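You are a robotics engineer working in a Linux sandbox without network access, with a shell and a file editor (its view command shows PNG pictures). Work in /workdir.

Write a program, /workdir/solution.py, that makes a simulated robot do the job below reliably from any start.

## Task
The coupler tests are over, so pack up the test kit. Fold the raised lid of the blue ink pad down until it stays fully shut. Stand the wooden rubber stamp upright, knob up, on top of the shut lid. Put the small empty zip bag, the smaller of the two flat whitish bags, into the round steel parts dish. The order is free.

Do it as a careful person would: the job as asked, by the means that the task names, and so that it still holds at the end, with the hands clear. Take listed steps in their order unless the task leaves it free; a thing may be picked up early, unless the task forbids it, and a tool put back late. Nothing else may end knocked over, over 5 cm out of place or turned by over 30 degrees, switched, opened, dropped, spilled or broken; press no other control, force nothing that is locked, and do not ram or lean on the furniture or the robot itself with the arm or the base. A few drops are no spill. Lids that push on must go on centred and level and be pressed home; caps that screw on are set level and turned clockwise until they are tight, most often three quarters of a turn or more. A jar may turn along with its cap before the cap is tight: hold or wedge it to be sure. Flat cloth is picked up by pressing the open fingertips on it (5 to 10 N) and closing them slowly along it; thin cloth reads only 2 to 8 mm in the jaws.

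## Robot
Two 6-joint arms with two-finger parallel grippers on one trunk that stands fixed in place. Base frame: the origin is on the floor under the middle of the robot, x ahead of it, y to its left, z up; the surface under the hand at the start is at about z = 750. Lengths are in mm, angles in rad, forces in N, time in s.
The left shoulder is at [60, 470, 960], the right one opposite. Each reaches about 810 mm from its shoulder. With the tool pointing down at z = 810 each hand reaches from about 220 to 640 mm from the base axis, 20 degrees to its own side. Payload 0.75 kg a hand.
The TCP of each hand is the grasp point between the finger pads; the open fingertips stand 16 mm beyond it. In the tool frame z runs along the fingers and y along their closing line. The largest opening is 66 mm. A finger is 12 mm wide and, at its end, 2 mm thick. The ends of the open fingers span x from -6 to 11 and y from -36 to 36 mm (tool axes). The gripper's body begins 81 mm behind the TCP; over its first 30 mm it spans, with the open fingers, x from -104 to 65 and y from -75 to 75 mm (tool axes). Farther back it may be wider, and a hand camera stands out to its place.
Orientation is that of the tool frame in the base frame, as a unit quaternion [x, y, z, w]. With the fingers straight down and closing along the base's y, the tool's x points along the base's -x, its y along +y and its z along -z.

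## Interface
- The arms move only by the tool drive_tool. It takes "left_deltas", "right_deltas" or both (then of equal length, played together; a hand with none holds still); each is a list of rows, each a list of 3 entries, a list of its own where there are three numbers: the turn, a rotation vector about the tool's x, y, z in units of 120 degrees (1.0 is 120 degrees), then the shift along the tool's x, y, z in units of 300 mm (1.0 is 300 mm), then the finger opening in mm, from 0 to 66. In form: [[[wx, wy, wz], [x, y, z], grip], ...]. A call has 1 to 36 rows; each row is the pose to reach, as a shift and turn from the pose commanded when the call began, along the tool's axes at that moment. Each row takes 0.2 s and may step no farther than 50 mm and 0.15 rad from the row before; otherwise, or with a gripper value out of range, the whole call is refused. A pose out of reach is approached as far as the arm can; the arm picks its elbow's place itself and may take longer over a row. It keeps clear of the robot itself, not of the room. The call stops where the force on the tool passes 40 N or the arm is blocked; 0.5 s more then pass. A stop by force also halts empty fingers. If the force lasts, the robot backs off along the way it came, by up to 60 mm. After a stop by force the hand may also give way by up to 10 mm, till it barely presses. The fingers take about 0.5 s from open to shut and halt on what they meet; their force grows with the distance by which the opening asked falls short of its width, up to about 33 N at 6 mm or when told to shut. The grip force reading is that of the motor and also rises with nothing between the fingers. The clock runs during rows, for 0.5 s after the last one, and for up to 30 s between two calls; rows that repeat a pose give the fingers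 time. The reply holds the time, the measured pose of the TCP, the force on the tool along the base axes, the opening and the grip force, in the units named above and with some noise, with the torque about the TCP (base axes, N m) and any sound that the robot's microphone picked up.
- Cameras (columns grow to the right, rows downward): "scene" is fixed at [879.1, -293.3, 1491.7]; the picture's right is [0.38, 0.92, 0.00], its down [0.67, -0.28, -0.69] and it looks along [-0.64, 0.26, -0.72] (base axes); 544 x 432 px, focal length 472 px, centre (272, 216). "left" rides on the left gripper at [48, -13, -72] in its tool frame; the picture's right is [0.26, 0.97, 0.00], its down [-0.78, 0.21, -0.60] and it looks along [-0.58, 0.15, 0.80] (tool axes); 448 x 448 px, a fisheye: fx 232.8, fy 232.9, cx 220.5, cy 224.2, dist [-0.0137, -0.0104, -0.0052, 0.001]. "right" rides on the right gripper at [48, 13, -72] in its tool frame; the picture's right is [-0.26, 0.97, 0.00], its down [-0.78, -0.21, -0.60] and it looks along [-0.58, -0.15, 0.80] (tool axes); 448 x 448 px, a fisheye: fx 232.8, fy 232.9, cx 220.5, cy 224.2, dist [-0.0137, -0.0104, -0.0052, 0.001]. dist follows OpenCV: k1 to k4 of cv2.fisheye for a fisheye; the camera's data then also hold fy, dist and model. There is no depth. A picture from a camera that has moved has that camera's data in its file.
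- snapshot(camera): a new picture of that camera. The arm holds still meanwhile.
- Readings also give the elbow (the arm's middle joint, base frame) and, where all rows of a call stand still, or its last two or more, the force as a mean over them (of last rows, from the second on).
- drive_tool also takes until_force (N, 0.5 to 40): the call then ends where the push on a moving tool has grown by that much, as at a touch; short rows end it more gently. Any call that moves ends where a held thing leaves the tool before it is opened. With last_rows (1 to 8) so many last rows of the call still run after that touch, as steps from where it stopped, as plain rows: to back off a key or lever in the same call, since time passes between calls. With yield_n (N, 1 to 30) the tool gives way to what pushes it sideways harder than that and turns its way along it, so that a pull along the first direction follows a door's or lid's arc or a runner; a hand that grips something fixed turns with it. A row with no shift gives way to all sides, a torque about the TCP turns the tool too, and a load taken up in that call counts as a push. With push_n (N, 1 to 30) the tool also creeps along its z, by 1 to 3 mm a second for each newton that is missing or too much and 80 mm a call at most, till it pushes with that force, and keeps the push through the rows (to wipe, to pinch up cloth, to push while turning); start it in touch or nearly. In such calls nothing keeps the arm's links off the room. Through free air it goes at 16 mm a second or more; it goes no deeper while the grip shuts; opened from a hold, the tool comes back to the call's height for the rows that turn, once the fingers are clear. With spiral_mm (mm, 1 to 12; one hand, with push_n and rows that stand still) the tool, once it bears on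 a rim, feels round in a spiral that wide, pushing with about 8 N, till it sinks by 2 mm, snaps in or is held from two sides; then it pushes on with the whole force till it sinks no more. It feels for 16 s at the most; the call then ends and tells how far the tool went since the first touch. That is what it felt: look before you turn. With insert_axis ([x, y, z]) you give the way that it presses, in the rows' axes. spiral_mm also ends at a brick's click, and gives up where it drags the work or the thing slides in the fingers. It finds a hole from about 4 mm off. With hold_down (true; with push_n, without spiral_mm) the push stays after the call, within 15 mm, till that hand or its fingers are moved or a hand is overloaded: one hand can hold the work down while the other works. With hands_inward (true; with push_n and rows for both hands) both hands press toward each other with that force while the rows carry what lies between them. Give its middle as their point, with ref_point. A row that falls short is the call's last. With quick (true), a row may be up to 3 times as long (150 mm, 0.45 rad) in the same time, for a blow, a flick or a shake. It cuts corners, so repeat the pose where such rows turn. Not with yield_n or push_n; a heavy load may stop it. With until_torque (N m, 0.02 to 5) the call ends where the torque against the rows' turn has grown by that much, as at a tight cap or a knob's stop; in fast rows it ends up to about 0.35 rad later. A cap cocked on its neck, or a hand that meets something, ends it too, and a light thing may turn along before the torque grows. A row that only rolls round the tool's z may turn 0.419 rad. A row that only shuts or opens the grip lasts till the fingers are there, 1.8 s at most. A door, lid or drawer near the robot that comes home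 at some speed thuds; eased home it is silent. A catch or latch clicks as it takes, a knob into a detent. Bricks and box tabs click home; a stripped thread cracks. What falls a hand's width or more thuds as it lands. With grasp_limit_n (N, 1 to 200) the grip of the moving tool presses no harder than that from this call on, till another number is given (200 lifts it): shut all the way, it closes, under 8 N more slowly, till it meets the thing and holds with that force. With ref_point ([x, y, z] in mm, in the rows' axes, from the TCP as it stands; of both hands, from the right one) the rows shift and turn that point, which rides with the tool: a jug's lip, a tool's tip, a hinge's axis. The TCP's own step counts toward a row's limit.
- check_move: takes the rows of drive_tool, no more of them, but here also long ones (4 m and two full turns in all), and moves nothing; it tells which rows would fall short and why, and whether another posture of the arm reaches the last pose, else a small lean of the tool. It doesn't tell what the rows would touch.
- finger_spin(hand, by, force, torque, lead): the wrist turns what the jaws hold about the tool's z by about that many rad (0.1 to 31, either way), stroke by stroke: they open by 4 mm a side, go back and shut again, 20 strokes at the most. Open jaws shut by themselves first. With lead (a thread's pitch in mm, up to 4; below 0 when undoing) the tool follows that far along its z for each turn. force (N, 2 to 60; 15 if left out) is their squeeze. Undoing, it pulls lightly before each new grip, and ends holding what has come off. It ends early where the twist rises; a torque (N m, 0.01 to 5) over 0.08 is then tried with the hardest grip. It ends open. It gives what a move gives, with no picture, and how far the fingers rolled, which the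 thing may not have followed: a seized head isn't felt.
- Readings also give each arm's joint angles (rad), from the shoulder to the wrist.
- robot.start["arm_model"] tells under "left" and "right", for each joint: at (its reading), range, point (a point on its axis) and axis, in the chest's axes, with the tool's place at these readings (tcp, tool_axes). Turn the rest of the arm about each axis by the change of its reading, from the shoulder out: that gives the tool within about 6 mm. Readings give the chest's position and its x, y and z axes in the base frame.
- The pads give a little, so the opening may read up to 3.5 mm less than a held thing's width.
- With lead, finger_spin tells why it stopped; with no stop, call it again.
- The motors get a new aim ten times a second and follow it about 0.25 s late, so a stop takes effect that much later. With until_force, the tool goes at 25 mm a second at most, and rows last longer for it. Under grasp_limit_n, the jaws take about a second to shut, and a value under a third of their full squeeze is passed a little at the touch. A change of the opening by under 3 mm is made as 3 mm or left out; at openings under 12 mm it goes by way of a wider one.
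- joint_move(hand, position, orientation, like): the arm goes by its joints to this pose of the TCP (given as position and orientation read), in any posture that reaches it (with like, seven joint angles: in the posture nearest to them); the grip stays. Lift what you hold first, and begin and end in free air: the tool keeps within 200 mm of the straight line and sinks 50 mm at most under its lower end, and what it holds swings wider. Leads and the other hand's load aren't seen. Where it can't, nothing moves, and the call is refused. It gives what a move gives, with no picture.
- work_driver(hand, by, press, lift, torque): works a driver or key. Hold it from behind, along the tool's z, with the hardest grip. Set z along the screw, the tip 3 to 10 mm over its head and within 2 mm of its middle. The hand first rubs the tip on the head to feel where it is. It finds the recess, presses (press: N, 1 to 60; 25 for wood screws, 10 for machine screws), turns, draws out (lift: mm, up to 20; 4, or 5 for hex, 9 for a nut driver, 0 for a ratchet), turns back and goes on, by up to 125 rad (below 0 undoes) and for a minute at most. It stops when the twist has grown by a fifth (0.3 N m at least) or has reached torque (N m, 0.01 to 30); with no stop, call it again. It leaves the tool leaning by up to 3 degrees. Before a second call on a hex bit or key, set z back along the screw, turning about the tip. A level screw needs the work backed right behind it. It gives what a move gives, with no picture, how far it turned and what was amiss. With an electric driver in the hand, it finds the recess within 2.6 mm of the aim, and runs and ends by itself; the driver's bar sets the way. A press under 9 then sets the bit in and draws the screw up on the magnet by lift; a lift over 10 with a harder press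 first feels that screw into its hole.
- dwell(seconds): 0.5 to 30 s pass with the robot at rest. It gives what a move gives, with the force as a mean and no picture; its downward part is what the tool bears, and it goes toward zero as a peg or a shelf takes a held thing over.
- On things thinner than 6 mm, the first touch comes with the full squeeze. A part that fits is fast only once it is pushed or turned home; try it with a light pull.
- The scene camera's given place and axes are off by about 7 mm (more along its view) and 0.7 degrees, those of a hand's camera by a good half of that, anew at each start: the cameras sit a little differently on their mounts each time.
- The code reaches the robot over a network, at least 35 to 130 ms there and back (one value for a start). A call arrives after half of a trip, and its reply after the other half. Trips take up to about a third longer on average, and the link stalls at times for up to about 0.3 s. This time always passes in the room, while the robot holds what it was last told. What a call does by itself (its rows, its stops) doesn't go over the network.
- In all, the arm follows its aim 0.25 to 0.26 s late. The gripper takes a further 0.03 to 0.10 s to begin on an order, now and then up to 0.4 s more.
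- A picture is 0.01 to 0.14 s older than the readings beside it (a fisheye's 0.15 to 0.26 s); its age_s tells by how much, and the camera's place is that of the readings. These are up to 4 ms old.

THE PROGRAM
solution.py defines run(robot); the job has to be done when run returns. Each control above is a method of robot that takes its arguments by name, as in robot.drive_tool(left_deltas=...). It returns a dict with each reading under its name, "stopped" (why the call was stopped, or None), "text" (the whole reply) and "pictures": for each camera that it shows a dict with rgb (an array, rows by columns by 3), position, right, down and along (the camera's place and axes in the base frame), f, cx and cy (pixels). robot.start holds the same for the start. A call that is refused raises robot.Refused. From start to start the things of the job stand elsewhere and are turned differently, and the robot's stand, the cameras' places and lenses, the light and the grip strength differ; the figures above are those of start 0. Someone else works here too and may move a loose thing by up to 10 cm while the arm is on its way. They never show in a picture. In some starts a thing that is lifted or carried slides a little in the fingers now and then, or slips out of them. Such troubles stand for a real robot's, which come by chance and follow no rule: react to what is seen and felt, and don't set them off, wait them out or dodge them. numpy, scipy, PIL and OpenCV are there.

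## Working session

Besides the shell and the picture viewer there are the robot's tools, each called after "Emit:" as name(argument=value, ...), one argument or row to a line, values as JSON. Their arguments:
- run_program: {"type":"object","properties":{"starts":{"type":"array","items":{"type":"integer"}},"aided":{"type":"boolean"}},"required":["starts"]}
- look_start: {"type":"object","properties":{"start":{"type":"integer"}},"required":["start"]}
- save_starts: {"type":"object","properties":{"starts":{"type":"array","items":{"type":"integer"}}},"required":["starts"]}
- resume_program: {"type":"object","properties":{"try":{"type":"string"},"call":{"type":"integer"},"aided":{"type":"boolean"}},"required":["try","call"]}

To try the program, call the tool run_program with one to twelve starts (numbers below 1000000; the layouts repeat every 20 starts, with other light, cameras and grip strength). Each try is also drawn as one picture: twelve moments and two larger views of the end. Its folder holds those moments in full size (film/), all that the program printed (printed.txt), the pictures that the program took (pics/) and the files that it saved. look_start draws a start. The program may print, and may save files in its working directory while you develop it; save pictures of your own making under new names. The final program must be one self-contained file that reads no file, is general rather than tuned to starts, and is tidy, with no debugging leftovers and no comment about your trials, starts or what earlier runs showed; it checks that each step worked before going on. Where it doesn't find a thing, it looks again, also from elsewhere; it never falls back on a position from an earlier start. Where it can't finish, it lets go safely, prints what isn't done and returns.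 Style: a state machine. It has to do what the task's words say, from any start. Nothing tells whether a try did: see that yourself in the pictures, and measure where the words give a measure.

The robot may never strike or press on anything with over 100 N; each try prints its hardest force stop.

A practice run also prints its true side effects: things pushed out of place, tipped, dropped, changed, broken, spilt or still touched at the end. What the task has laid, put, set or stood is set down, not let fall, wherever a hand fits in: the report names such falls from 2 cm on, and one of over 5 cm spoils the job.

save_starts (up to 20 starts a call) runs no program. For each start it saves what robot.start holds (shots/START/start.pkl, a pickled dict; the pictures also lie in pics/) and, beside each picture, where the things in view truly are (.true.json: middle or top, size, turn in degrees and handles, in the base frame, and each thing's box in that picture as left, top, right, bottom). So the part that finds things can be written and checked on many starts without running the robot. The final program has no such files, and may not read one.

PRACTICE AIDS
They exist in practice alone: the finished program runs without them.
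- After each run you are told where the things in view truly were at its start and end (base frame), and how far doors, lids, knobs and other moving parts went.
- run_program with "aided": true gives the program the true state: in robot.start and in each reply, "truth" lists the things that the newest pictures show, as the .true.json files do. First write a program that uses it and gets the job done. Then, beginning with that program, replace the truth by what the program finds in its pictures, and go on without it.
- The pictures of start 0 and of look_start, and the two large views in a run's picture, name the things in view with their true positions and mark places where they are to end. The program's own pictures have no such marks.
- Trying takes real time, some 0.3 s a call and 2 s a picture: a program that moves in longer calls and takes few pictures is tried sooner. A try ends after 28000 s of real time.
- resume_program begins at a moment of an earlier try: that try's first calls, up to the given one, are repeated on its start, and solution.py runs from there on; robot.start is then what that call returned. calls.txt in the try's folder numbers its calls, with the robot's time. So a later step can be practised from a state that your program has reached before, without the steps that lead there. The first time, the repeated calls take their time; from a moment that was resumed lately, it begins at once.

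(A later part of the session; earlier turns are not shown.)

```bash
cd /workdir && cat src/b_see.py | head -520
```

```text
# ---------------------------------------------------------------- pictures

FINGERTIP = 16.0
FINGER_OUTLINE = np.array([[14.8, 15.2, -14.0], [9.5, 0.0, 16.0], [-0.6, 0.0, 16.0], [-11.0, 2.6, -14.0]])
FINGER_BLADE = np.vstack([FINGER_OUTLINE, [[18, 25, -33], [18, 5, -33], [-26, 6, -50], [-26, 25, -50]]])
FINGER_ROOT = np.vstack([lathe([(24, 5), (24, 58)], 12)[:, [0, 2, 1]] + [6, 0, -56], box((-34, 20), (4, 70), (-75,))])


def finger(points, side, gap):
    """Points of one finger in the tool frame at the given opening."""
    return (points + [0, gap / 2, 0]) * [1, side, 1]


class View:
    """A picture, its camera, and the colour cues in which things stand out."""

    def __init__(self, picture):
        self.rgb = picture["rgb"].astype(np.float32)
        self.axes = Rotation.from_matrix(np.array([picture[k] for k in ("right", "down", "along")]).T).as_matrix()
        self.eye = np.array(picture["position"], float)
        self.focal = np.array([picture["f"], picture.get("fy", picture["f"])])
        self.centre = np.array([picture["cx"], picture["cy"]])
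        self.dist = picture["dist"] if picture.get("model") == "fisheye" else None
        self.pivot = self.eye
        self.doubt = np.diag([0.012, 0.012, 9.0]) ** 2
        red, green, blue = cv2.split(cv2.GaussianBlur(self.rgb, (0, 0), 0.7))
        warm, top = (red + green) / 2, np.maximum(np.maximum(red, green), blue)
        yellow = (warm - blue) / np.sqrt(np.maximum(warm, blue) + 10)
        self.cues = {"yellow": yellow, "cold": -yellow, "dark": -np.sqrt(top + 5),
                     "white": np.log(np.minimum(red, green) + 20),
                     "red": (red - green - np.maximum(green - blue, 0)) / np.sqrt(red + 10)}
        self.usable = np.zeros(top.shape, np.float32)
        self.usable[2:-2, 2:-2] = 1
        if self.dist is not None:
            rows, columns = np.indices(top.shape)
            self.usable[np.hypot(columns - self.centre[0], rows - self.centre[1]) > 1.07 * self.focal[0]] = 0

    def bend(self, angle):
        s, k = angle * angle, self.dist
        return 1 + s * (k[0] + s * (k[1] + s * (k[2] + s * k[3])))

    def pixels(self, points):
        p = (points - self.eye) @ self.axes
        if self.dist is None:
            return self.centre + self.focal * p[..., :2] / np.maximum(p[..., 2:], 1.0)
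        radius = np.hypot(p[..., 0], p[..., 1]) + 1e-9
        angle = np.minimum(np.arctan2(radius, p[..., 2]), 1.6)
        return self.centre + self.focal * p[..., :2] * (angle * self.bend(angle) / radius)[..., None]

    def on_level(self, pixels, height):
        """Where the rays of these pixels meet a level plane; very far off if they miss it."""
        flat = (pixels - self.centre) / self.focal
        depth = np.ones(flat.shape[:-1])
        if self.dist is not None:
            radius = np.minimum(np.linalg.norm(flat, axis=-1), 1.2) + 1e-9
            angle = radius
            for _ in range(5):
                angle = radius / self.bend(angle)
            depth = radius / np.tan(angle)
        rays = np.concatenate([flat, depth[..., None]], -1) @ self.axes.T
        return self.eye + rays * ((height - self.eye[2]) / np.minimum(rays[..., 2:], -1e-3))

    def shifted(self, tilt, shift):
        """The same picture with its camera turned about the pivot and shifted."""
        other = copy.copy(self)
        other.axes, other.pivot = turn(tilt) @ self.axes, self.pivot + shift
        other.eye = other.pivot + turn(tilt) @ (self.eye - self.pivot)
        return other

    def corrected(self, error):
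        """The same picture with an error of tilt (about x and y) and of height put right."""
        return self.shifted(np.r_[error[:2], 0], error[2] * UP)

    def plan(self, cue, places, fine, coarse):
        """A cue seen from above on a map of places, less its wider surroundings (in cells); and where it is seen."""
        pixels = self.pixels(places)
        seen = (sample(self.usable, pixels) > 0.99).astype(np.float32)
        values = sample(self.cues[cue], pixels) * seen
        near, wide = (cv2.GaussianBlur(values, (0, 0), s) / (cv2.GaussianBlur(seen, (0, 0), s) + 1e-6)
                      for s in (fine, coarse))
        return (near - wide) * seen, seen

    def hide(self, parts, margin=3):
        """Marks what these convex parts cover as not to be looked at."""
        mask = np.zeros(self.usable.shape, np.uint8)
        for part in parts:
            chords = part[:, None, None] + np.linspace(0, 0.5, 4)[:, None] * (part[None, :, None] - part[:, None, None])
            pixels = np.clip(self.pixels(chords.reshape(-1, 3)), -2000, 2000)
            cv2.fillConvexPoly(mask, cv2.convexHull(pixels.round().astype(np.int32)), 1)
        self.usable[cv2.dilate(mask, np.ones((2 * margin + 1,) * 2, np.uint8)) > 0] = 0

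    def slopes(self, cue, blur):
        """Smoothed gradient of a cue along the columns and the rows."""
        return [g * self.usable for g in np.gradient(cv2.GaussianBlur(self.cues[cue], (0, 0), blur))[::-1]]

    def normals(self, points, ways):
        """Pixels of outline points and the outward normals there."""
        pixels = self.pixels(points)
        along = unit(self.pixels(points + 0.2 * ways) - pixels + 1e-9)
        return pixels, np.stack([along[..., 1], -along[..., 0]], -1)

    def edges(self, cue, contrast, pixels, normals, reach):
        """Offset and strength (0 to 1) of the nearest outward fall of a cue, and where it can be seen."""
        steps = np.arange(-reach - 1, reach + 1.01, 0.5)
        values = sample(self.cues[cue], pixels[:, None] + steps[:, None] * normals[:, None])
        fall, steps = (values[:, :-4] - values[:, 4:]) / 2, steps[2:-2]
        rows = np.arange(len(pixels))
        best = np.argmax(fall * np.exp(-0.5 * (steps / reach) ** 2), 1)
        for _ in range(3):
            best = np.clip(best, 1, len(steps) - 2)
            before, peak, after = (fall[rows, best + k] for k in (-1, 0, 1))
            offset = steps[best] + 0.5 * np.clip(0.5 * (before - after) / np.minimum(before - 2 * peak + after, -1e-6), -1, 1)
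            best = best + np.argmax([before, peak, after], 0) - 1
        seen = (sample(self.usable, pixels) > 0.99) & (sample(self.usable, pixels + offset[:, None] * normals) > 0.99)
        return offset, np.clip(peak / contrast, 0, 1) * seen, seen


def mount_offset(view, tcp, rotation, gap):
    """How far a hand camera sits from its given place (tool axes), judged by the fingers; with a score."""
    starts, ends = [], []
    for side in (-1, 1):
        chain = finger(FINGER_OUTLINE, side, gap)[::-side]
        for a, b, count in zip(chain, chain[1:], (12, 5, 12)):
            starts += [a + (b - a) * (k + 1) / (count + 1) for k in range(count)]
            ends += [unit(b - a)] * count
    points, ways = np.array(starts) @ rotation.T + tcp, np.array(ends) @ rotation.T

    def outline(offset):
        return view.normals(points - rotation @ offset, ways)

    pixels, normals = (a.reshape(2, -1, 2) for a in outline(np.zeros(3)))
    shifts = grid(26, 2)
    falls = fall_along(view.slopes("dark", 2.0), pixels + shifts[:, None, None], normals)
    middles = pixels.mean(1) + shifts[np.clip(falls, -0.3, 1).mean(2).argmax(0)]
    offset = least_squares(lambda o: np.r_[(outline(o)[0].reshape(2, -1, 2).mean(1) - middles).ravel(), o / 3],
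                           np.zeros(3)).x
    for reach in (5, 3, 2):
        pixels, normals = outline(offset)
        miss, weight, _ = view.edges("dark", 1.5, pixels, normals, reach)
        found = pixels + miss[:, None] * normals
        offset = least_squares(lambda o: np.r_[((outline(o)[0] - found) * normals).sum(1) * weight, o / 5],
                               offset, loss="cauchy").x
    return offset, float(np.mean(weight * np.exp(-miss ** 2 / 2)))


def grid(half, step):
    ticks = np.arange(-np.floor(half / step), np.floor(half / step) + 1) * step
    return np.stack(np.meshgrid(ticks, ticks), -1).reshape(-1, 2)


def chart(middle, half, cell):
    """A square map of level places about a point, with x along its columns and y along its rows."""
    flat = grid(half, cell)
    return (np.pad(flat, ((0, 0), (0, 1))) + middle).reshape(-1, math.isqrt(len(flat)), 3)


def robust(misses):
    return np.sign(misses) * np.sqrt(np.log1p(misses ** 2))


def level(before, view, spot):
    """Tilt and height error of a hand camera, from how the desk's grain moved between two pictures; or None."""
    places = chart(spot, 90, 0.6)
    spread = np.array([0.06, 0.06, 6, 0.01, 0.01, 0.01, 1.5, 1.5, 0.7])

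    def cameras(values):
        error = values * spread
        return before.corrected(error).shifted(error[3:6], error[6:]), view.corrected(error)

    def misses(values):
        first, second = cameras(values)
        return np.r_[robust((first.pixels(second.on_level(now, spot[2])) - then).ravel() / soft), values]

    values = np.zeros(9)
    for soft, levels in ((1.0, 2), (0.4, 0), (0.3, 0)):
        pair, grains, both = cameras(values), [], 1
        for camera in pair:
            grain, seen = camera.plan("white", places, 1.0, 5.0)
            grain /= np.sqrt(cv2.GaussianBlur(grain ** 2, (0, 0), 10)) + 0.003
            grains.append(np.clip(128 + 40 * grain, 0, 255).astype(np.uint8))
            both = both * cv2.erode(seen, np.ones((25, 25), np.uint8))
        marks = cv2.goodFeaturesToTrack(grains[0], 450, 0.1, 9, mask=both.astype(np.uint8), blockSize=15)
        if marks is None or len(marks) < 60:
            return None
        moved, _, unlike = cv2.calcOpticalFlowPyrLK(*grains, marks, None, winSize=(25, 25), maxLevel=levels)
        good = unlike.ravel() <= np.percentile(unlike, 70)
        then, now = (camera.pixels(places[0, 0] + 0.6 * np.pad(cells[good, 0], ((0, 0), (0, 1))))
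                     for camera, cells in zip(pair, (marks, moved)))
        result = least_squares(misses, values)
        values = result.x
    return (values * spread)[:3] if np.median(np.abs(result.fun)) < 0.6 else None


def fall_along(slopes, pixels, normals):
    return -(sample(slopes[0], pixels) * normals[..., 0] + sample(slopes[1], pixels) * normals[..., 1])


def silhouette(parts, view, spacing):
    """Samples along the outline of a union of convex parts, each as two vertex numbers and a share between them."""
    points = np.vstack(parts)
    forward = unit(points.mean(0) - view.eye)
    across = unit(np.cross(view.axes[:, 1], forward))
    local = (points - view.eye) @ np.array([across, np.cross(forward, across), forward]).T
    local[:, 2] = np.maximum(local[:, 2], 5.0)
    flat = (view.focal[0] * local[:, :2] / local[:, 2:]).astype(np.float32)
    pixels = view.pixels(points)
    first = np.cumsum([0] + [len(part) for part in parts])
    hulls = [a + cv2.convexHull(flat[a:b], returnPoints=False).ravel() for a, b in zip(first, first[1:])]
    samples = []
    for hull in hulls:
        after = np.roll(hull, -1)
        lengths = np.linalg.norm(pixels[after] - pixels[hull], axis=1) + 1e-6
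        ends = np.cumsum(lengths)
        at = np.arange(min(spacing, ends[-1]) / 2, ends[-1], spacing)
        edge = np.searchsorted(ends, at)
        i, j, share = hull[edge], after[edge], 1 - (ends[edge] - at) / lengths[edge]
        spots = local[i] + share[:, None] * (local[j] - local[i])
        spots = view.focal[0] * spots[:, :2] / spots[:, 2:]
        outside = np.ones(len(spots), bool)
        for other in hulls:
            if other is not hull:
                corners = flat[other]
                sides = unit(np.roll(corners, -1, 0) - corners + 1e-6)
                gaps = spots[:, None] - corners
                outside &= (sides[:, 0] * gaps[..., 1] - sides[:, 1] * gaps[..., 0]).min(1) < -0.3
        samples.append((i[outside], j[outside], share[outside, None]))
    return [np.concatenate(column) for column in zip(*samples)]


# ---------------------------------------------------------------- things

X, Y, Z, YAW, ROLL, PITCH, LID = range(7)


def attitude(pose):
    return Rotation.from_euler("ZXY", pose[YAW:LID]).as_matrix()


def pose_of(position, rotation):
    return np.r_[position, Rotation.from_matrix(rotation).as_euler("ZXY"), 0]


class Thing:
    """A known shape. Its pose is x, y, z, yaw, roll, pitch and the angle of a lid."""

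    cue, contrast, least_score = "cold", 1.0, 0.5
    yaws = np.radians(np.arange(0, 360, 12))
    leeway = np.array([40, 40, 0, 0.5, 0, 0, 0])

    def __init__(self):
        self.pose, self.lost = None, True

    @property
    def sure_score(self):
        return self.least_score + 0.2

    def shape(self, pose):
        return self.solids

    def parts(self, pose):
        rotation = attitude(pose)
        return [part @ rotation.T + pose[:3] for part in self.shape(pose)]

    def stances(self):
        """The ways it is expected to rest, as z, roll, pitch and lid angle."""
        return [(self.height, 0, 0, 0)]

    def odd_stances(self):
        """Other ways it can rest."""
        return []

    def can_rest(self, pose):
        return True

    def search(self, view, thorough=False, near=None):
        """The best sighting in a view, or None."""
        spots = view.on_level(peaks(*self.hints(view), 25).astype(float), self.middle)
        spots = [spot for spot in spots if on_desk(spot) and (near is None or apart(spot, near) < 190)]
        guesses = []
        for z, roll, pitch, lid in self.stances() + self.odd_stances() * thorough:
            for yaw in self.yaws:
                pose = np.array([0, 0, z, yaw, roll, pitch, lid])
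                points = np.vstack(self.parts(pose))
                middle = (points.min(0) + points.max(0)) / 2
                guesses += [pose + np.pad((view.on_level(view.pixels(spot), middle[2]) - middle)[:2], (0, 5))
                            for spot in spots[:12]]
        return best_fit(view, self, guesses, 42.0, 6)

    def variants(self):
        return [self.pose]

    def refind(self, view):
        """A sighting at its last place or near it, or None. Right at that place a faint one will do."""
        still = fit(view, self, self.pose)
        here = best_of([still, best_fit(view, self, self.variants(), 14.0, 2)], self.least_score)
        if here and here.score > self.sure_score:
            return here
        faint = still.score > 0.7 * self.least_score and apart(still.pose, self.pose) < 8
        return best_of([here, self.search(view, near=self.pose)]) or (still if faint else None)


class Pad(Thing):
    """The origin is under the middle of the tray; the hinge runs along its x, on the side of its +y."""

    name, height, middle = "ink pad", DESK, DESK + 22
    contrast, least_score = 1.2, 0.6
    hinge, lid_length, top = np.array([0.0, 36.0, 9.0]), 70.5, 18.0
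    fixed = [box((-54.7, 54.7), (-35, 36.3), (0, 9.6)), box((-51, 51), (-31, 31), (1, 14)),
             box((-38.6, -22.6), (33, 37.9), (6.5, 11.5)), box((22.6, 38.6), (33, 37.9), (6.5, 11.5))]
    lid = box((-55.5, 55.5), (-lid_length, -0.3), (0, 8.5))
    shut = False

    @property
    def leeway(self):
        return np.array([40, 40, 0, 0.5, 0, 0, 0 if self.shut else 0.3])

    def shape(self, pose):
        return self.fixed + [self.lid @ turn([-pose[LID], 0, 0]).T + self.hinge]

    def stances(self):
        return [(DESK, 0, 0, np.radians(110) if self.pose is None else self.pose[LID])]

    def variants(self):
        return [self.pose + np.eye(7)[LID] * change for change in np.radians([0] if self.shut else [0, -5, 5, -10, 10])]

    def odd_stances(self):
        return [(DESK, 0, 0, angle) for angle in np.radians([] if self.shut else [0, 25, 50, 80, 110, 140, 170])]

    @property
    def forward(self):
        """The level way from the hinge to the front of the tray."""
        return heading(self.pose[YAW] - np.pi / 2)

    @property
    def pivot(self):
        return self.pose[:3] + attitude(self.pose) @ self.hinge

    def carries(self, point, margin=0.0):
        """Whether a point is over the shut lid, by so much within its edges."""
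        return self.shut and all(np.abs((point[:3] - self.pose[:3]) @ attitude(self.pose))[:2] < np.array([55, 35]) - margin)

    def hints(self, view):
        return cv2.GaussianBlur(np.clip(view.cues["cold"] - 1.5, 0, 2) * view.usable, (0, 0), 9), 0.3


class Stamp(Thing):
    """The origin is the middle of the knob; z points from the block to the knob."""

    name, foot, knob = "rubber stamp", 64.0, 14.5
    height, middle = DESK + foot, DESK + 35
    cue, contrast, least_score = "yellow", 0.45, 0.55
    yaws = np.radians(np.arange(0, 180, 15))
    solids = [box((-30.3, 30.3), (-14.4, 14.4), (-58, -45.3)), lathe([(8, -45), (5.5, -31)], 12),
              lathe([(5.5, -31), (6.7, -18)], 12),
              lathe([(6.7, -18), (11.8, -9), (14.1, -2), (13.5, 4), (11.8, 9), (6, 12)])]

    def __init__(self, pad=None):
        super().__init__()
        self.pad, self.upset = pad, False

    @property
    def axis(self):
        return attitude(self.pose)[:, 2]

    def stances(self):
        upright = [(self.height + rise, 0, 0, 0) for rise in [0] + [self.pad.top] * self.pad.shut]
        return upright + self.odd_stances() * self.upset

    def odd_stances(self):
        on_side = [(DESK + self.knob, roll, 0, 0) for roll in np.radians([90, -90])]
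        return on_side + [(DESK + self.knob, 0, pitch, 0) for pitch in np.radians([108, -108])]

    def can_rest(self, pose):
        return self.pad.carries(pose) == (pose[Z] > self.height + self.pad.top / 2)

    def hints(self, view):
        yellow = view.cues["yellow"]
        around = cv2.medianBlur(np.clip(yellow * 16, 0, 255).astype(np.uint8), 91).astype(np.float32) / 16
        return cv2.GaussianBlur(np.clip(yellow - np.maximum(around, 2), 0, 3) * view.usable, (0, 0), 4), 0.25


class Block(Stamp):
    """The part of a held stamp that shows clearly below the fingers."""

    solids = Stamp.solids[:1]
    leeway = np.array([1.5, 1.5, 4, 0.25, 0.1, 0.1, 0])


class Dish(Thing):
    """The origin is the middle of the rim."""

    name, height, middle, floor, radius = "steel dish", DESK + 41, DESK + 30, DESK + 14, 75.5
    contrast, least_score = 0.5, 0.45
    yaws, leeway = [0.0], np.array([40, 40, 0, 0, 0, 0, 0])
    solids = [lathe([(radius, 0)], 48)]

    def hints(self, view):
        """Votes, on a map of the desk, of the edges from grey to wood for the middle of a rim."""
        cell = 3.0
        places = np.stack(np.meshgrid(np.arange(60, 860, cell), np.arange(-800, 800, cell), [self.height]), -1)[:, :, 0]
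        pixels = view.pixels(places)
        plan = cv2.GaussianBlur(sample(view.cues["cold"], pixels), (0, 0), 1.0)
        slopes = np.array(np.gradient(plan)[::-1]) * sample(view.usable, pixels)
        slopes /= np.maximum(np.hypot(*slopes), self.contrast)
        offsets = np.array(np.meshgrid(*[np.arange(-30, 31) * cell] * 2))
        distance = np.hypot(*offsets) + 1e-6
        ring = np.exp(-0.5 * ((distance - self.radius) / 3) ** 2)
        votes = -sum(cv2.filter2D(s, -1, o / distance * ring / ring.sum()) for s, o in zip(slopes, offsets))
        spots = view.on_level(np.stack(np.indices(view.usable.shape)[::-1], -1), self.middle)
        return sample(votes, (spots[..., :2] - places[0, 0, :2]) / cell), 0.15


class Sighting:
    """A fitted pose with its score, the share of it in view, and the camera's error that it implies."""

    def __init__(self, pose, score, share=1.0, error=np.zeros(3), doubt=None):
        self.pose, self.score, self.share, self.error, self.doubt = pose, score, share, error, doubt


def fit(view, thing, pose, doubt=None):
    """Draws a thing's outline onto the edges in a view, letting the camera's tilt and height give as well."""
    free = np.flatnonzero(thing.leeway)
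    spread = np.linalg.cholesky(view.doubt if doubt is None else doubt)

    def unpack(values):
        moved = pose.copy()
        moved[free] += values[4:] * thing.leeway[free]
        return moved, spread @ values[:3]

    def parts(values):
        moved, error = unpack(values)
        tilt = turn([error[0], error[1], 0])
        return [(part - view.pivot - error[2] * UP) @ tilt + view.pivot for part in thing.parts(moved)]

    def misses(values):
        points = np.vstack(parts(values))
        gaps = view.pixels(points[i] + share * (points[j] - points[i])) - found
        miss = ((gaps * normals).sum(1) + 0.35 * values[3]) / soft
        return np.r_[robust(miss) * soft * weight, values]

    values = np.zeros(4 + len(free))
    nearness = max(1.0, view.focal[0] / np.linalg.norm(np.vstack(parts(values)).mean(0) - view.eye) / 1.3)
    for reach in (9 * nearness, 5 * nearness, 3, 2):
        now = parts(values)
        i, j, share = silhouette(now, view, 3.0)
        points = np.vstack(now)
        pixels, normals = view.normals(points[i] + share * (points[j] - points[i]), unit(points[j] - points[i]))
        offset, strength, seen = view.edges(thing.cue, thing.contrast, pixels, normals, reach)
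        if strength.sum() < 8:
            return Sighting(pose, 0.0)
        found, soft = pixels + offset[:, None] * normals, reach / 2.5
        weight = strength * min(2.0, 12 / np.sqrt(np.sum(strength ** 2)))
        result = least_squares(misses, values, method="lm", max_nfev=60)
        values = result.x
    score = np.sum(strength * np.exp(-0.35 * offset ** 2 / nearness)) / max(seen.sum(), 0.6 * len(seen))
    covariance = np.linalg.inv(result.jac.T @ result.jac)[:3, :3]
    moved, error = unpack(values)
    return Sighting(moved, float(score), seen.mean(), error, spread @ covariance @ spread.T)


def match(view, thing, slopes, pose, half):
    """Shifts a pose over the desk to where its outline lies best on edges; with a measure of how well."""
    parts = thing.parts(pose)
    points = np.vstack(parts)
    step = max(2.5 * np.linalg.norm(points.mean(0) - view.eye) / view.focal[0], half / 14)
    shifts = np.pad(grid(half, step), ((0, 0), (0, 1)))
    i, j, share = silhouette(parts, view, max(3.0, np.ptp(view.pixels(points), axis=0).sum() / 28))
    rim = points[i] + share * (points[j] - points[i])
    normals = view.normals(rim, unit(points[j] - points[i]))[1]
    falls = fall_along(slopes, view.pixels(rim + shifts[:, None]), normals)
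    scores = np.clip(falls / (0.7 * thing.contrast), -0.3, 1).mean(1)
    return scores.max(), pose + np.pad(shifts[scores.argmax()], (0, 4))


def best_fit(view, thing, guesses, half, count):
    """The best sighting that comes of the most promising of some guessed poses, or None."""
    slopes = view.slopes(thing.cue, 1.8)
    ranked = sorted((match(view, thing, slopes, pose, half) for pose in guesses), key=lambda entry: -entry[0])
    poses = [pose for _, pose in ranked if thing.can_rest(pose)]
    return best_of([fit(view, thing, pose) for pose in poses[:count]], thing.least_score)


def best_of(sightings, least=0.0):
    return max((s for s in sightings if s and s.score > least), key=lambda s: s.score * np.sqrt(s.share), default=None)


def peaks(image, least, window):
    """Columns and rows of the local maxima of an image, the highest first."""
    rows, columns = np.nonzero((image == cv2.dilate(image, np.ones((window, window), np.uint8))) & (image > least))
    return np.c_[columns, rows][np.argsort(-image[rows, columns])]


def on_desk(spot):
    return 170 < spot[0] < 800 and abs(spot[1]) < 720


def apart(a, b):
    return float(np.hypot(a[0] - b[0], a[1] - b[1]))


class Bag:
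    """Clear film with a white rim and a white band; a red stripe runs along the edge on the side of its +x."""

    name, height, least_score, sure_score, cell = "zip bag", MAT, 0.42, 0.62, 1.5
    half_length, half_width, band, stripe = 22.5, 26.0, 2.3, 19.0

    def __init__(self):
        self.pose, self.lost, self.creased = None, True, False

    def pattern(self, yaw):
        """How the flat bag looks from above in the white and in the red cue, and the window to compare in."""
        x, y, _ = np.moveaxis(chart(np.zeros(3), 45, self.cell / 3) @ turn(yaw * UP), -1, 0)
        outside = np.maximum(np.abs(x) - self.half_length, np.abs(y) - self.half_width)
        red = (np.abs(x - self.stripe) < 1.1) & (outside < 0)
        white = (outside < 0) * (1.0 + 0.8 * (outside > -1.2) + 0.9 * (np.abs(x - self.band) < 2) - 2.5 * red)
        images = [image.astype(np.float32) for image in (white, red)]
        window = (outside[::3, ::3] < 7).astype(np.float32)
        return [(cv2.GaussianBlur(i, (0, 0), 3.5) - cv2.GaussianBlur(i, (0, 0), 15))[::3, ::3] * window
```

```bash
cd /workdir && sed -n 520,600p src/b_see.py; cat src/z_dev.py src/zz_fault.py
```

```text
        return [(cv2.GaussianBlur(i, (0, 0), 3.5) - cv2.GaussianBlur(i, (0, 0), 15))[::3, ::3] * window
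                for i in images], window

    def rim_share(self, view, pose):
        """How much of the worst of the three white sides shows lighter inside than outside."""
        shares = []
        for angle, distance in ((np.pi, self.half_length), (np.pi / 2, self.half_width), (-np.pi / 2, self.half_width)):
            out = heading(pose[YAW] + angle)
            line = pose[:3] + np.linspace(-15, 15, 11)[:, None] * np.cross(UP, out)
            pixels = view.pixels(line + (distance + np.arange(-4.0, 7.5))[:, None, None] * out)
            values, seen = sample(view.cues["white"], pixels), sample(view.usable, pixels).min(0) > 0.99
            lighter = values[:7].max(0) - values[8:].max(0) > 0.012
            shares.append((np.sum(lighter & seen) + 0.5 * np.sum(~seen)) / len(seen))
        return min(shares)

    def find_flat(self, view, near, within):
        places = chart(near[:3], within + 40, self.cell)
        plans = [view.plan(cue, places, 0.8, 5.0)[0] for cue in ("white", "red")]
        yaws, layers = np.radians(np.arange(0, 360, 6)), []
        for yaw in yaws:
            patterns, window = self.pattern(yaw)
            layers.append(sum(share * cv2.filter2D(plan, -1, pattern / np.linalg.norm(pattern))
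                              / np.sqrt(np.abs(cv2.filter2D(plan ** 2 + floor ** 2, -1, window)))
                              for plan, pattern, floor, share in zip(plans, patterns, (0.008, 0.05), (0.6, 0.4))))
        scores, turns, sightings = np.max(layers, 0), np.argmax(layers, 0), []
        for column, row in peaks(scores, self.least_score, 9)[:20]:
            pose = np.r_[places[row, column], yaws[turns[row, column]], 0, 0, 0]
            if on_desk(pose):
                sightings.append(Sighting(pose, scores[row, column] * min(1.0, 0.5 + 0.65 * self.rim_share(view, pose))))
        return best_of(sightings, self.least_score)

    def find_stripe(self, view, near, within):
        """A creased bag, by its thin red line and the white lines beside it; near gives the height too."""
        places = chart(near[:3] + 5 * UP, within + 30, 1.0)
        pixels = view.pixels(places)
        seen = cv2.erode((sample(view.usable, pixels) > 0.99).astype(np.uint8), np.ones((5, 5), np.uint8))
        disk = cv2.getStructuringElement(cv2.MORPH_ELLIPSE, (9, 9))
        redness, light = (sample(view.cues[cue], pixels) for cue in ("red", "white"))
        red, white = (cv2.morphologyEx(plan, cv2.MORPH_TOPHAT, disk) * seen for plan in (redness, light))
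        line = (red > 1.0) & (redness > 1.0)
        count, labels = cv2.connectedComponents(cv2.dilate(line.astype(np.uint8), disk))
        sightings = []
        for label in range(1, count):
            piece = line & (labels == label)
            middle, length = places[piece].mean(0), np.linalg.norm(np.ptp(places[piece], axis=0))
            if 10 < length < 70 and apart(middle, near) < within:
                along = np.linalg.svd(places[piece] - middle, full_matrices=False)[2][0]
                beside = (np.abs((places - middle) @ along) < length / 2) & (seen > 0)

                def film(way):
                    strip = beside & (np.abs((places - middle) @ way - 14) < 9)
                    return np.minimum(white[strip], 0.25).mean() + 0.3 * np.median(light[strip]) if strip.sum() > 40 else 0

                middle = middle + 16 * max((side * np.cross(UP, along) for side in (-1, 1)), key=film)
                score = self.sure_score * min(1.0, 0.6 + red[piece].sum() / 400)
                sightings.append(Sighting(np.r_[middle[:2], near[2], 0, 0, 0, 0], score))
        return best_of(sightings, self.least_score + 0.06)

    def search(self, view, thorough=False):
        middle = np.array([480.0, -150.0, MAT])
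        flat = self.find_flat(view, middle, 380)
        return best_of([flat, self.find_stripe(view, middle, 380)]) if self.creased or thorough else flat

    def refind(self, view):
        """A sighting at its last place or, if it is a clear one, near it; or None."""
        flat = self.find_flat(view, self.pose, 130)
        if flat and flat.score > 0.55:
            return flat
        here = self.find_flat(view, self.pose, 0)
        if here and here.score > 0.48:
            return here
        return self.find_stripe(view, self.pose, 130 if self.creased else 35) or here


# ---- dev harness
import pickle,traceback,functools
np.set_printoptions(suppress=True,precision=1,linewidth=170)
class Rec:
    def __init__(s,robot):
        s.r=robot; s.start=robot.start; s.Refused=robot.Refused; s.log=[('start',{},robot.start)]
    def __getattr__(s,n):
        f=getattr(s.r,n)
        def call(**kw):
            try: r=f(**kw)
            except s.Refused as e:
                s.log.append((n,kw,str(e))); raise
            s.log.append((n,kw,r))
            x=[l for l in r['text'].split('\n') if not l.startswith(('left_','right_','chest','time_s','left joints','right joints'))]
            if n=='drive_tool':
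                h=list(kw)[0][:-7]
                note('   ',h[0],len(list(kw.values())[0]),np.array(r[h+'_position']),'gap',r[h+'_finger_gap'],'F',np.array(r.get(h+'_mean force',r[h+'_ft_force'])),*x)
            return r
        return call
OUT=None; REC=None
def note(*a): print(len(REC.log)-1,*a,file=OUT)
def traced(name):
    f=getattr(Job,name)
    @functools.wraps(f)
    def g(self):
        note('==',name,self.arm.name)
        try: return f(self)
        except Setback as e: note('!!',e); raise
    setattr(Job,name,g)
for n in 'survey choose search reach_lid fold_lid press_lid reach_stamp reach_fallen_stamp approach_knob right_stamp put_back get_clear grip_stamp carry_stamp set_stamp check_stamp reach_bag pinch_bag carry_bag drop_bag check_bag recover review finish'.split(): traced(n)
def show(s): return s and (round(float(s.score),2),s.pose[:3],np.degrees(s.pose[3:]),'err',np.r_[np.degrees(s.error[:2]),s.error[2]])
SEEN=[]
def watched(cls,name):
    f=getattr(cls,name)
    def g(self,view,*a,**k):
        r=f(self,view,*a,**k); note(' >',self.name,name,*(show(r) or ['none'])); SEEN.append((len(REC.log)-1,self,view,r)); return r
    setattr(cls,name,g)
for c in(Thing,Bag):
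    for n in('search','refind'): watched(c,n)
watched(Bag,'find_stripe')
_level=level
def level(*a):
    r=_level(*a); note(' > level',None if r is None else np.r_[np.degrees(r[:2]),r[2]]); return r
_fit=fit
def fit(view,thing,pose,*a,**k):
    r=_fit(view,thing,pose,*a,**k)
    if isinstance(thing,Block) and not (SEEN and isinstance(SEEN[-1][1],Block) and SEEN[-1][0]==len(REC.log)-1): note(' > held',*show(r)[:3],'moved',r.pose[:3]-pose[:3],np.degrees(r.pose[3:6]-pose[3:6])); SEEN.append((len(REC.log)-1,thing,copy.deepcopy(view),r))
    return r
_go=Arm.go
def go(self,*poses,**k):
    _go(self,*poses,**k); p,r=poses[-1]
    note('       miss',self.position-p,np.degrees(turn_of(r.T@self.rotation)),'sides',self.sides.astype(int),'extra',(self.extra_lag*1e3).round().astype(int))
Arm.go=go
_run=run
def run(robot):
    global OUT,REC
    REC=Rec(robot)
    with open('out.txt','w') as OUT:
        try: _run(REC)
        except Exception: traceback.print_exc(file=OUT); raise
        finally:
            pickle.dump(REC.log,open('log.pkl','wb'))
            tiles=[]
            for k,th,v,s in SEEN:
                im=np.zeros((448,448,3),np.uint8); src=(v.rgb[...,::-1]*(0.6+0.4*v.usable[...,None])).astype(np.uint8)
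                if s is not None:
                    if isinstance(th,Bag):
                        pts=box((-22.5,0,22.5),(-26,0,26),(0,))@turn(s.pose[3]*UP).T+s.pose[:3]
                        for p in v.pixels(pts): cv2.circle(src,tuple(int(a) for a in p+.5),2,(0,255,0),-1)
                    else:
                        tilt=turn([s.error[0],s.error[1],0]); ps=[(p-v.pivot-s.error[2]*UP)@tilt+v.pivot for p in th.parts(s.pose)]
                        i,j,w=silhouette(ps,v,5); V=np.vstack(ps)
                        for p in v.pixels(V[i]+w*(V[j]-V[i])): cv2.circle(src,tuple(int(a) for a in p+.5),1,(0,255,0),-1)
                im=cv2.resize(src,(336,336),interpolation=cv2.INTER_AREA)
                cv2.putText(im,f'{k} {th.name} {s.score if s else 0:.2f}',(3,14),0,0.5,(0,255,255),1); tiles.append((k,im))
            pickle.dump(tiles,open('tiles.pkl','wb'))
# ---- fault injection (practice only)
def inject(name,f):
    old=getattr(Job,name); st={'n':0}
    @functools.wraps(old)
    def g(self):
        st['n']+=1
        if st['n']==1:
            rng=np.random.default_rng(int(abs(self.robot.start['right_position'][0]*1000)))
            note('** fault',name); f(self,rng); raise Setback('injected')
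        return old(self)
    setattr(Job,name,g)
def topple(job,rng):
    a=job.arm; p,r=a.position,a.rotation
    ax=r@job.hold[1][:,0]*rng.choice([-1,1]); spin=turn(rng.uniform(-1.5,1.5)*UP); ax=spin@ax
    q=np.r_[p[:2],DESK+72]
    a.go((p,spin@r),(q,turn(ax*np.radians(32))@spin@r),step=10.)
    a.set_grip(OPEN,OPEN); a.rise(DESK+130); a.set_grip(15)
def drop_stamp(job,rng):
    a=job.arm; p,r=job.setting(14); d=apart(p,a.position); f=1-min(1,rng.uniform(15,90)/d)
    a.go((a.position+f*(p+12*UP-a.position),r),step=22.); a.set_grip(OPEN); a.rise(DESK+140); a.set_grip(15)
def drop_bag(job,rng):
    a=job.arm; p,r=job.over_dish(job.dish.height+45); d=apart(p,a.position); f=rng.uniform(0.1,1-100/d); q=a.position+f*(p-a.position)
    a.go((q,a.pointing(q,job.lean(q),rng.uniform(-1,1))),step=22.); a.set_grip(50,50); a.set_grip(0)
if 'topple' in FAULT: inject('carry_stamp',topple)
if 'stamp' in FAULT: inject('carry_stamp',drop_stamp)
if 'bag' in FAULT: inject('carry_bag',drop_bag)
```

```bash
cd /workdir && sed -n 1,300p src/d_job.py
```

```text
# ---------------------------------------------------------------- the job

SHUT = np.radians(7)
MOVED = 15.0
TRIES, MOST_SETBACKS = 7, 40
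KNOB_IN_HAND, FALLEN_KNOB_IN_HAND = np.array([2.5, 0.0, -6.0]), np.array([4.0, 0.0, 7.0])
LOOKOUTS = [(470, -150), (300, -330), (320, -40), (320, 180), (520, -380), (520, 120)]
TASKS = {"lid": "the lid of the ink pad is not shut", "stamp": "the stamp does not stand on the shut lid",
         "bag": "the zip bag is not in the dish"}


class Stroke:
    """How shut fingers fold the lid: they rise along its top edge till it is upright, then follow its back."""

    radius = 55.0

    def __init__(self, arm, pad, stamp, dish):
        self.pad = pad
        pivot, forward = pad.pivot, pad.forward
        lean = min(arm.lean_for(pivot - 55 * forward + 100 * UP, pivot + 60 * forward + 30 * UP), MOST_LEAN)
        self.rotation = arm.pointing(pivot, lean, arm.roll_for(pivot, forward))
        self.blades = np.vstack([filled(part, 12) for part in hand_parts(0)[:2]]) @ self.rotation.T
        self.low = self.blades[:, 2].min()
        others = [part for thing in (stamp, dish) if thing.pose is not None for part in thing.parts(thing.pose)]
        obstacles = cKDTree(np.vstack([filled(part, 4) for part in others] or [np.zeros(3)]))
        hand = np.vstack([filled(part, 5) for part in hand_parts(0)]) @ self.rotation.T

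        def merit(shift):
            self.shift = shift
            places = [self.start(), self.place(np.pi / 2), self.place(np.pi / 4), self.place(0)]
            room = min(min(obstacles.query(hand + place)[0].min(), place[0] - BODY_FRONT) for place in places)
            return min(room, 22) - 0.2 * abs(shift)

        self.shift = max(np.arange(-42, 43, 6), key=merit)

    def place(self, angle):
        """Where the TCP is when the fingers touch the lid at this angle."""
        forward, raised = self.pad.forward, angle > np.pi / 2
        radius = self.pad.lid_length if raised else self.radius
        ahead, height = radius * np.cos(angle) - 8 * np.sin(angle), radius * np.sin(angle) + 8 * np.cos(angle)
        depth = min(np.interp(np.degrees(angle), [90, 110], [16, 26]), height + 3) * raised
        front = (self.blades[self.blades[:, 2] < self.low + depth + 0.5] @ forward).max()
        return (self.pad.pivot + (ahead - front) * forward + (height - depth - self.low) * UP
                + self.shift * np.cross(UP, forward))

    def start(self):
        angle = self.pad.pose[LID]
        place = self.place(angle) - 12 * self.pad.forward + 12 * max(np.cos(angle), -0.4) * UP
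        return np.r_[place[:2], max(place[2], DESK + 5 - self.low)]


class Job:
    """The states of the work. Each does one step, checks it and returns the next state."""

    def __init__(self, robot):
        self.robot = robot
        self.left, self.right = Arm(robot, "left"), Arm(robot, "right")
        self.arms, self.arm = (self.left, self.right), self.right
        self.pad, self.dish, self.bag = Pad(), Dish(), Bag()
        self.stamp = Stamp(self.pad)
        self.task, self.done, self.tries = None, set(), dict.fromkeys(TASKS, TRIES)
        self.load = self.hold = self.pickup = self.stroke = self.relay = self.slant = None
        self.reviewed, self.missed = False, set()

    # ------------------------------------------------------------ helpers

    def take(self, arm):
        """Makes an arm the working one and gets the other out of its way."""
        for other in self.arms:
            if other is not arm:
                self.arm = other
                other.park()
        self.arm = arm
        return arm

    def nearest(self, *points):
        return min(self.arms, key=lambda arm: max(apart(arm.shoulder, point) for point in points))

    def lean(self, *points):
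        lean = self.arm.lean_for(*points)
        if lean > MOST_LEAN:
            raise Setback("the place is out of reach")
        return lean

    def sight(self, thing, view, leeway=np.inf):
        """Takes over where a thing is seen; it is a setback if it is gone or has moved beyond the leeway."""
        sighting = thing.refind(view)
        if not sighting:
            thing.lost = leeway == np.inf
            raise Setback(f"the {thing.name} is not in sight")
        moved, thing.pose, thing.lost = apart(sighting.pose, thing.pose), sighting.pose, False
        if sighting.doubt is not None and sighting.score > thing.least_score + 0.1:
            self.arm.correct(sighting.error, sighting.doubt)
            view = view.corrected(sighting.error)
            view.doubt = self.arm.doubt
        if moved > leeway:
            raise Setback(f"the {thing.name} has moved")
        return view

    def scene(self):
        return View(self.robot.snapshot(camera="scene")["pictures"]["scene"])

    def adopt(self, thing, sighting):
        """Takes over a sighting from afar; the thing counts as found only if it is a clear one."""
        if sighting:
            thing.pose, thing.lost = sighting.pose, sighting.score < thing.sure_score

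    def hover(self, point, height, roll=0.0, grip=None):
        """Brings the working hand to where it looks down at a place from this far off."""
        lean = min(self.arm.lean_for(point + 0.5 * height * UP), MOST_LEAN)
        self.arm.travel(point - height * self.arm.pointing(point, lean)[:, 2], lean, roll, grip)

    def on_lid(self):
        """Whether the stamp stands upright and well within the shut lid."""
        stamp = self.stamp
        return stamp.axis[2] > 0.98 and stamp.can_rest(stamp.pose) and self.pad.carries(stamp.pose, np.array([28, 18]))

    def holding(self):
        least, most = (16.5, 31.0) if self.load is self.stamp else (0.4, 8.0)
        return self.load is not None and least < self.arm.gap < most

    # ------------------------------------------------------------ finding things and choosing work

    def survey(self):
        pictures = self.robot.start["pictures"]
        views = [View(pictures["scene"])] + [arm.view_of(pictures[arm.name]) for arm in self.arms]
        for thing, count in ((self.pad, 3), (self.stamp, 3), (self.dish, 3), (self.bag, 1)):
            self.adopt(thing, best_of([thing.search(view) for view in views[:count]]))
        return self.choose

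    def choose(self):
        possible = ["lid"] + ["stamp"] * ("lid" in self.done) + ["bag"]
        self.task = next((task for task in possible if task not in self.done and self.tries[task] > 0), None)
        if self.task is None:
            return self.finish if self.reviewed else self.review
        self.tries[self.task] -= 1
        self.reviewed = False
        return self.search

    def search(self):
        """Looks for what the task needs and is lost: from the fixed camera first, then from the lookouts."""
        needs, state = {"lid": ([self.pad], self.reach_lid), "stamp": ([self.stamp, self.pad], self.reach_stamp),
                        "bag": ([self.bag, self.dish], self.reach_bag)}[self.task]
        for thing in needs:
            if thing.lost:
                best = None
                for view in self.outlooks(thing):
                    best = best_of([best, thing.search(view, thorough=thing in self.missed)])
                    if best and best.score >= thing.sure_score + 0.1 * (view.dist is None and thing in self.missed):
                        break
                self.missed.add(thing)
                if not best:
                    raise Setback(f"the {thing.name} is nowhere to be seen")
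                thing.pose, thing.lost = best.pose, False
        return state

    def outlooks(self, thing):
        self.take(self.right).park()
        yield self.scene()
        for spot in sorted(LOOKOUTS, key=lambda spot: 0 if thing.pose is None else apart(spot, thing.pose)):
            self.take(self.nearest(spot))
            self.hover(np.r_[spot, DESK], 200, grip=OPEN)
            yield self.arm.look()

    # ------------------------------------------------------------ the lid

    def reach_lid(self):
        pad = self.pad
        arm = self.take(self.nearest(pad.pose))
        self.hover(pad.pivot, 160, arm.roll_for(pad.pivot, pad.forward), OPEN)
        before = pad.pose
        view = self.sight(pad, arm.look())
        if apart(pad.pose, before) > 45 or abs(wrap(pad.pose[YAW] - before[YAW])) > 0.5:
            raise Setback("the ink pad has moved")
        if not self.stamp.lost and apart(self.stamp.pose, pad.pose) < 200:
            self.stamp.pose = (self.stamp.refind(view) or self.stamp).pose
        self.stroke = stroke = Stroke(arm, pad, self.stamp, self.dish)
        arm.go((stroke.start() + 50 * UP, stroke.rotation), grip=0)
        self.sight(pad, arm.look(), MOVED)
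        arm.settle(stroke.start(), stroke.rotation, within=3.0)
        self.sight(pad, arm.look(), MOVED / 2)
        return self.fold_lid

    def fold_lid(self):
        arm, pad, stroke = self.arm, self.pad, self.stroke
        angle, checks = pad.pose[LID] + np.radians(4), list(np.radians([102, 84, 60, 35]))
        while angle > np.radians(2):
            arm.nudge(stroke.place(angle), stroke.rotation, step=4.0)
            if checks and angle < checks[0]:
                checks = [check for check in checks if check < angle]
                pad.pose = np.r_[pad.pose[:LID], min(angle, pad.pose[LID])]
                self.sight(pad, arm.look(), MOVED)
                if pad.pose[LID] > angle + np.radians(20):
                    raise Setback("the lid does not follow the fingers")
            angle -= np.radians(4 if angle > np.pi / 2 else 6 if angle > 0.3 else 3)
        return self.press_lid

    def press_lid(self):
        arm, pad = self.arm, self.pad
        height = self.stroke.place(0)[2]
        pressed = arm.touch_down(height - 9, 5.0) and arm.position[2] < height + 6
        pad.pose = np.r_[pad.pose[:LID], 0]
        arm.rise(height + 55, 7.0)
        self.sight(pad, arm.look())
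        if not pressed or pad.pose[LID] > SHUT:
            raise Setback("the lid is not fully shut")
        pad.pose, pad.shut = np.r_[pad.pose[:LID], 0], True
        self.done.add("lid")
        return self.choose

    # ------------------------------------------------------------ the stamp

    def knob_goal(self):
        """Where the knob is to end: over the lid or, on the way to the other hand, over a free spot of the desk."""
        if self.relay is not None:
            return np.r_[self.relay, self.stamp.height]
        return self.pad.pose[:3] + (self.pad.top + self.stamp.foot) * UP

    def free_spot(self):
        spots = [spot for spot in grid(200, 20) + [340, 0] if 260 < spot[0] < 430 and all(
            thing.pose is None or apart(spot, thing.pose) > 135 for thing in (self.pad, self.dish))]
        return min(spots, key=lambda spot: apart(spot, (340, 0)), default=self.stamp.pose[:2])

    def reach_stamp(self):
        stamp, self.relay, self.slant = self.stamp, None, None
        arm = self.nearest(stamp.pose, self.pad.pose)
        if arm.lean_for(stamp.pose[:3] + 40 * UP, self.knob_goal() + 30 * UP) > MOST_LEAN:
            arm, self.relay = self.nearest(stamp.pose), self.free_spot()
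        self.take(arm)
        self.hover(stamp.pose[:3], 115, grip=OPEN)
        self.sight(stamp, arm.look())
        if self.on_lid():
            self.relay = None
            return self.check_stamp
        return self.approach_knob if stamp.axis[2] > 0.7 else self.reach_fallen_stamp

    def reach_fallen_stamp(self):
        """Picks the hand and the slant with which a lying stamp can be taken by its knob."""
        stamp, self.relay = self.stamp, self.free_spot()
        for self.slant in np.radians([30, 22, 15]):
            for arm in sorted(self.arms, key=lambda arm: apart(arm.shoulder, stamp.pose)):
                position, rotation = self.grasp(arm)
                if arm.can_take(position, rotation) and arm.can_take(position + 90 * UP, rotation):
                    self.take(arm)
                    self.hover(stamp.pose[:3], 130, arm.roll_for(position, -stamp.axis), OPEN)
                    self.sight(stamp, arm.look())
                    return self.approach_knob
        raise Setback("the fallen stamp is out of reach")

    def grasp(self, arm):
        """The tool's pose that has the knob between the fingers; they slant toward the block of a lying stamp."""
        knob, goal = self.stamp.pose[:3], self.knob_goal()
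        if self.slant is not None:
            rotation = arm.pointing(knob, 0, arm.roll_for(knob, -self.stamp.axis)) @ turn([0, self.slant, 0])
            return knob - rotation @ FALLEN_KNOB_IN_HAND, rotation
        spare = arm.lean_for(knob + 40 * UP, goal + 30 * UP + 40 * heading(arm.bearing(goal)))
        rotation = arm.pointing(knob, max(self.lean(knob + 40 * UP, goal + 30 * UP), min(spare, np.radians(30))))
        return knob - rotation @ KNOB_IN_HAND, rotation

    def approach_knob(self):
        arm, stamp = self.arm, self.stamp
        for _ in range(3):
            (position, rotation), before = self.grasp(arm), stamp.pose
            ready = position - 50 * rotation[:, 2]
            arm.go((np.r_[ready[:2], max(ready[2], arm.position[2] - 15)], rotation), (ready, rotation), step=25.0)
            self.sight(stamp, arm.look(), 2.5 * MOVED)
            if apart(stamp.pose, before) < 10:
                break
        arm.settle(*self.grasp(arm), within=3.0)
        self.sight(stamp, arm.look(), MOVED)
        position, rotation = self.grasp(arm)
        if np.linalg.norm(position - arm.position) > 3.5:
            arm.settle(position, rotation, within=3.0)
        return self.grip_stamp

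    def grip_stamp(self):
        arm, stamp = self.arm, self.stamp
        arm.set_grip(36, 15)
        self.load, self.pickup = stamp, (arm.position, arm.rotation)
        if not self.holding():
            raise Setback("the fingers missed the knob")
        offset = (stamp.pose[:3] - arm.position) @ arm.rotation
        self.hold = offset * [1, 0, 1], arm.rotation.T @ attitude(stamp.pose)
        arm.rise(arm.position[2] + stamp.height + self.pad.top + 14 - stamp.pose[Z], 8.0)
        return self.carry_stamp if self.slant is None else self.right_stamp

    def right_stamp(self):
        """Swings a stamp that was lying upright; the wrist goes to the side, away from the robot's body."""
        arm = self.arm
        place = np.r_[self.relay, TRAVEL - 30]
        roll = np.copysign(np.radians(60), arm.shoulder[1])
        arm.travel(place, self.lean(place), roll)
        arm.go((place, arm.pointing(place, 0, roll) @ turn([0, self.slant - np.pi / 2, 0])))
        self.look_past_stamp()
        return self.carry_stamp

    def look_past_stamp(self):
        """Finds how the stamp sits in the fingers, and gives the picture with the stamp hidden."""
```

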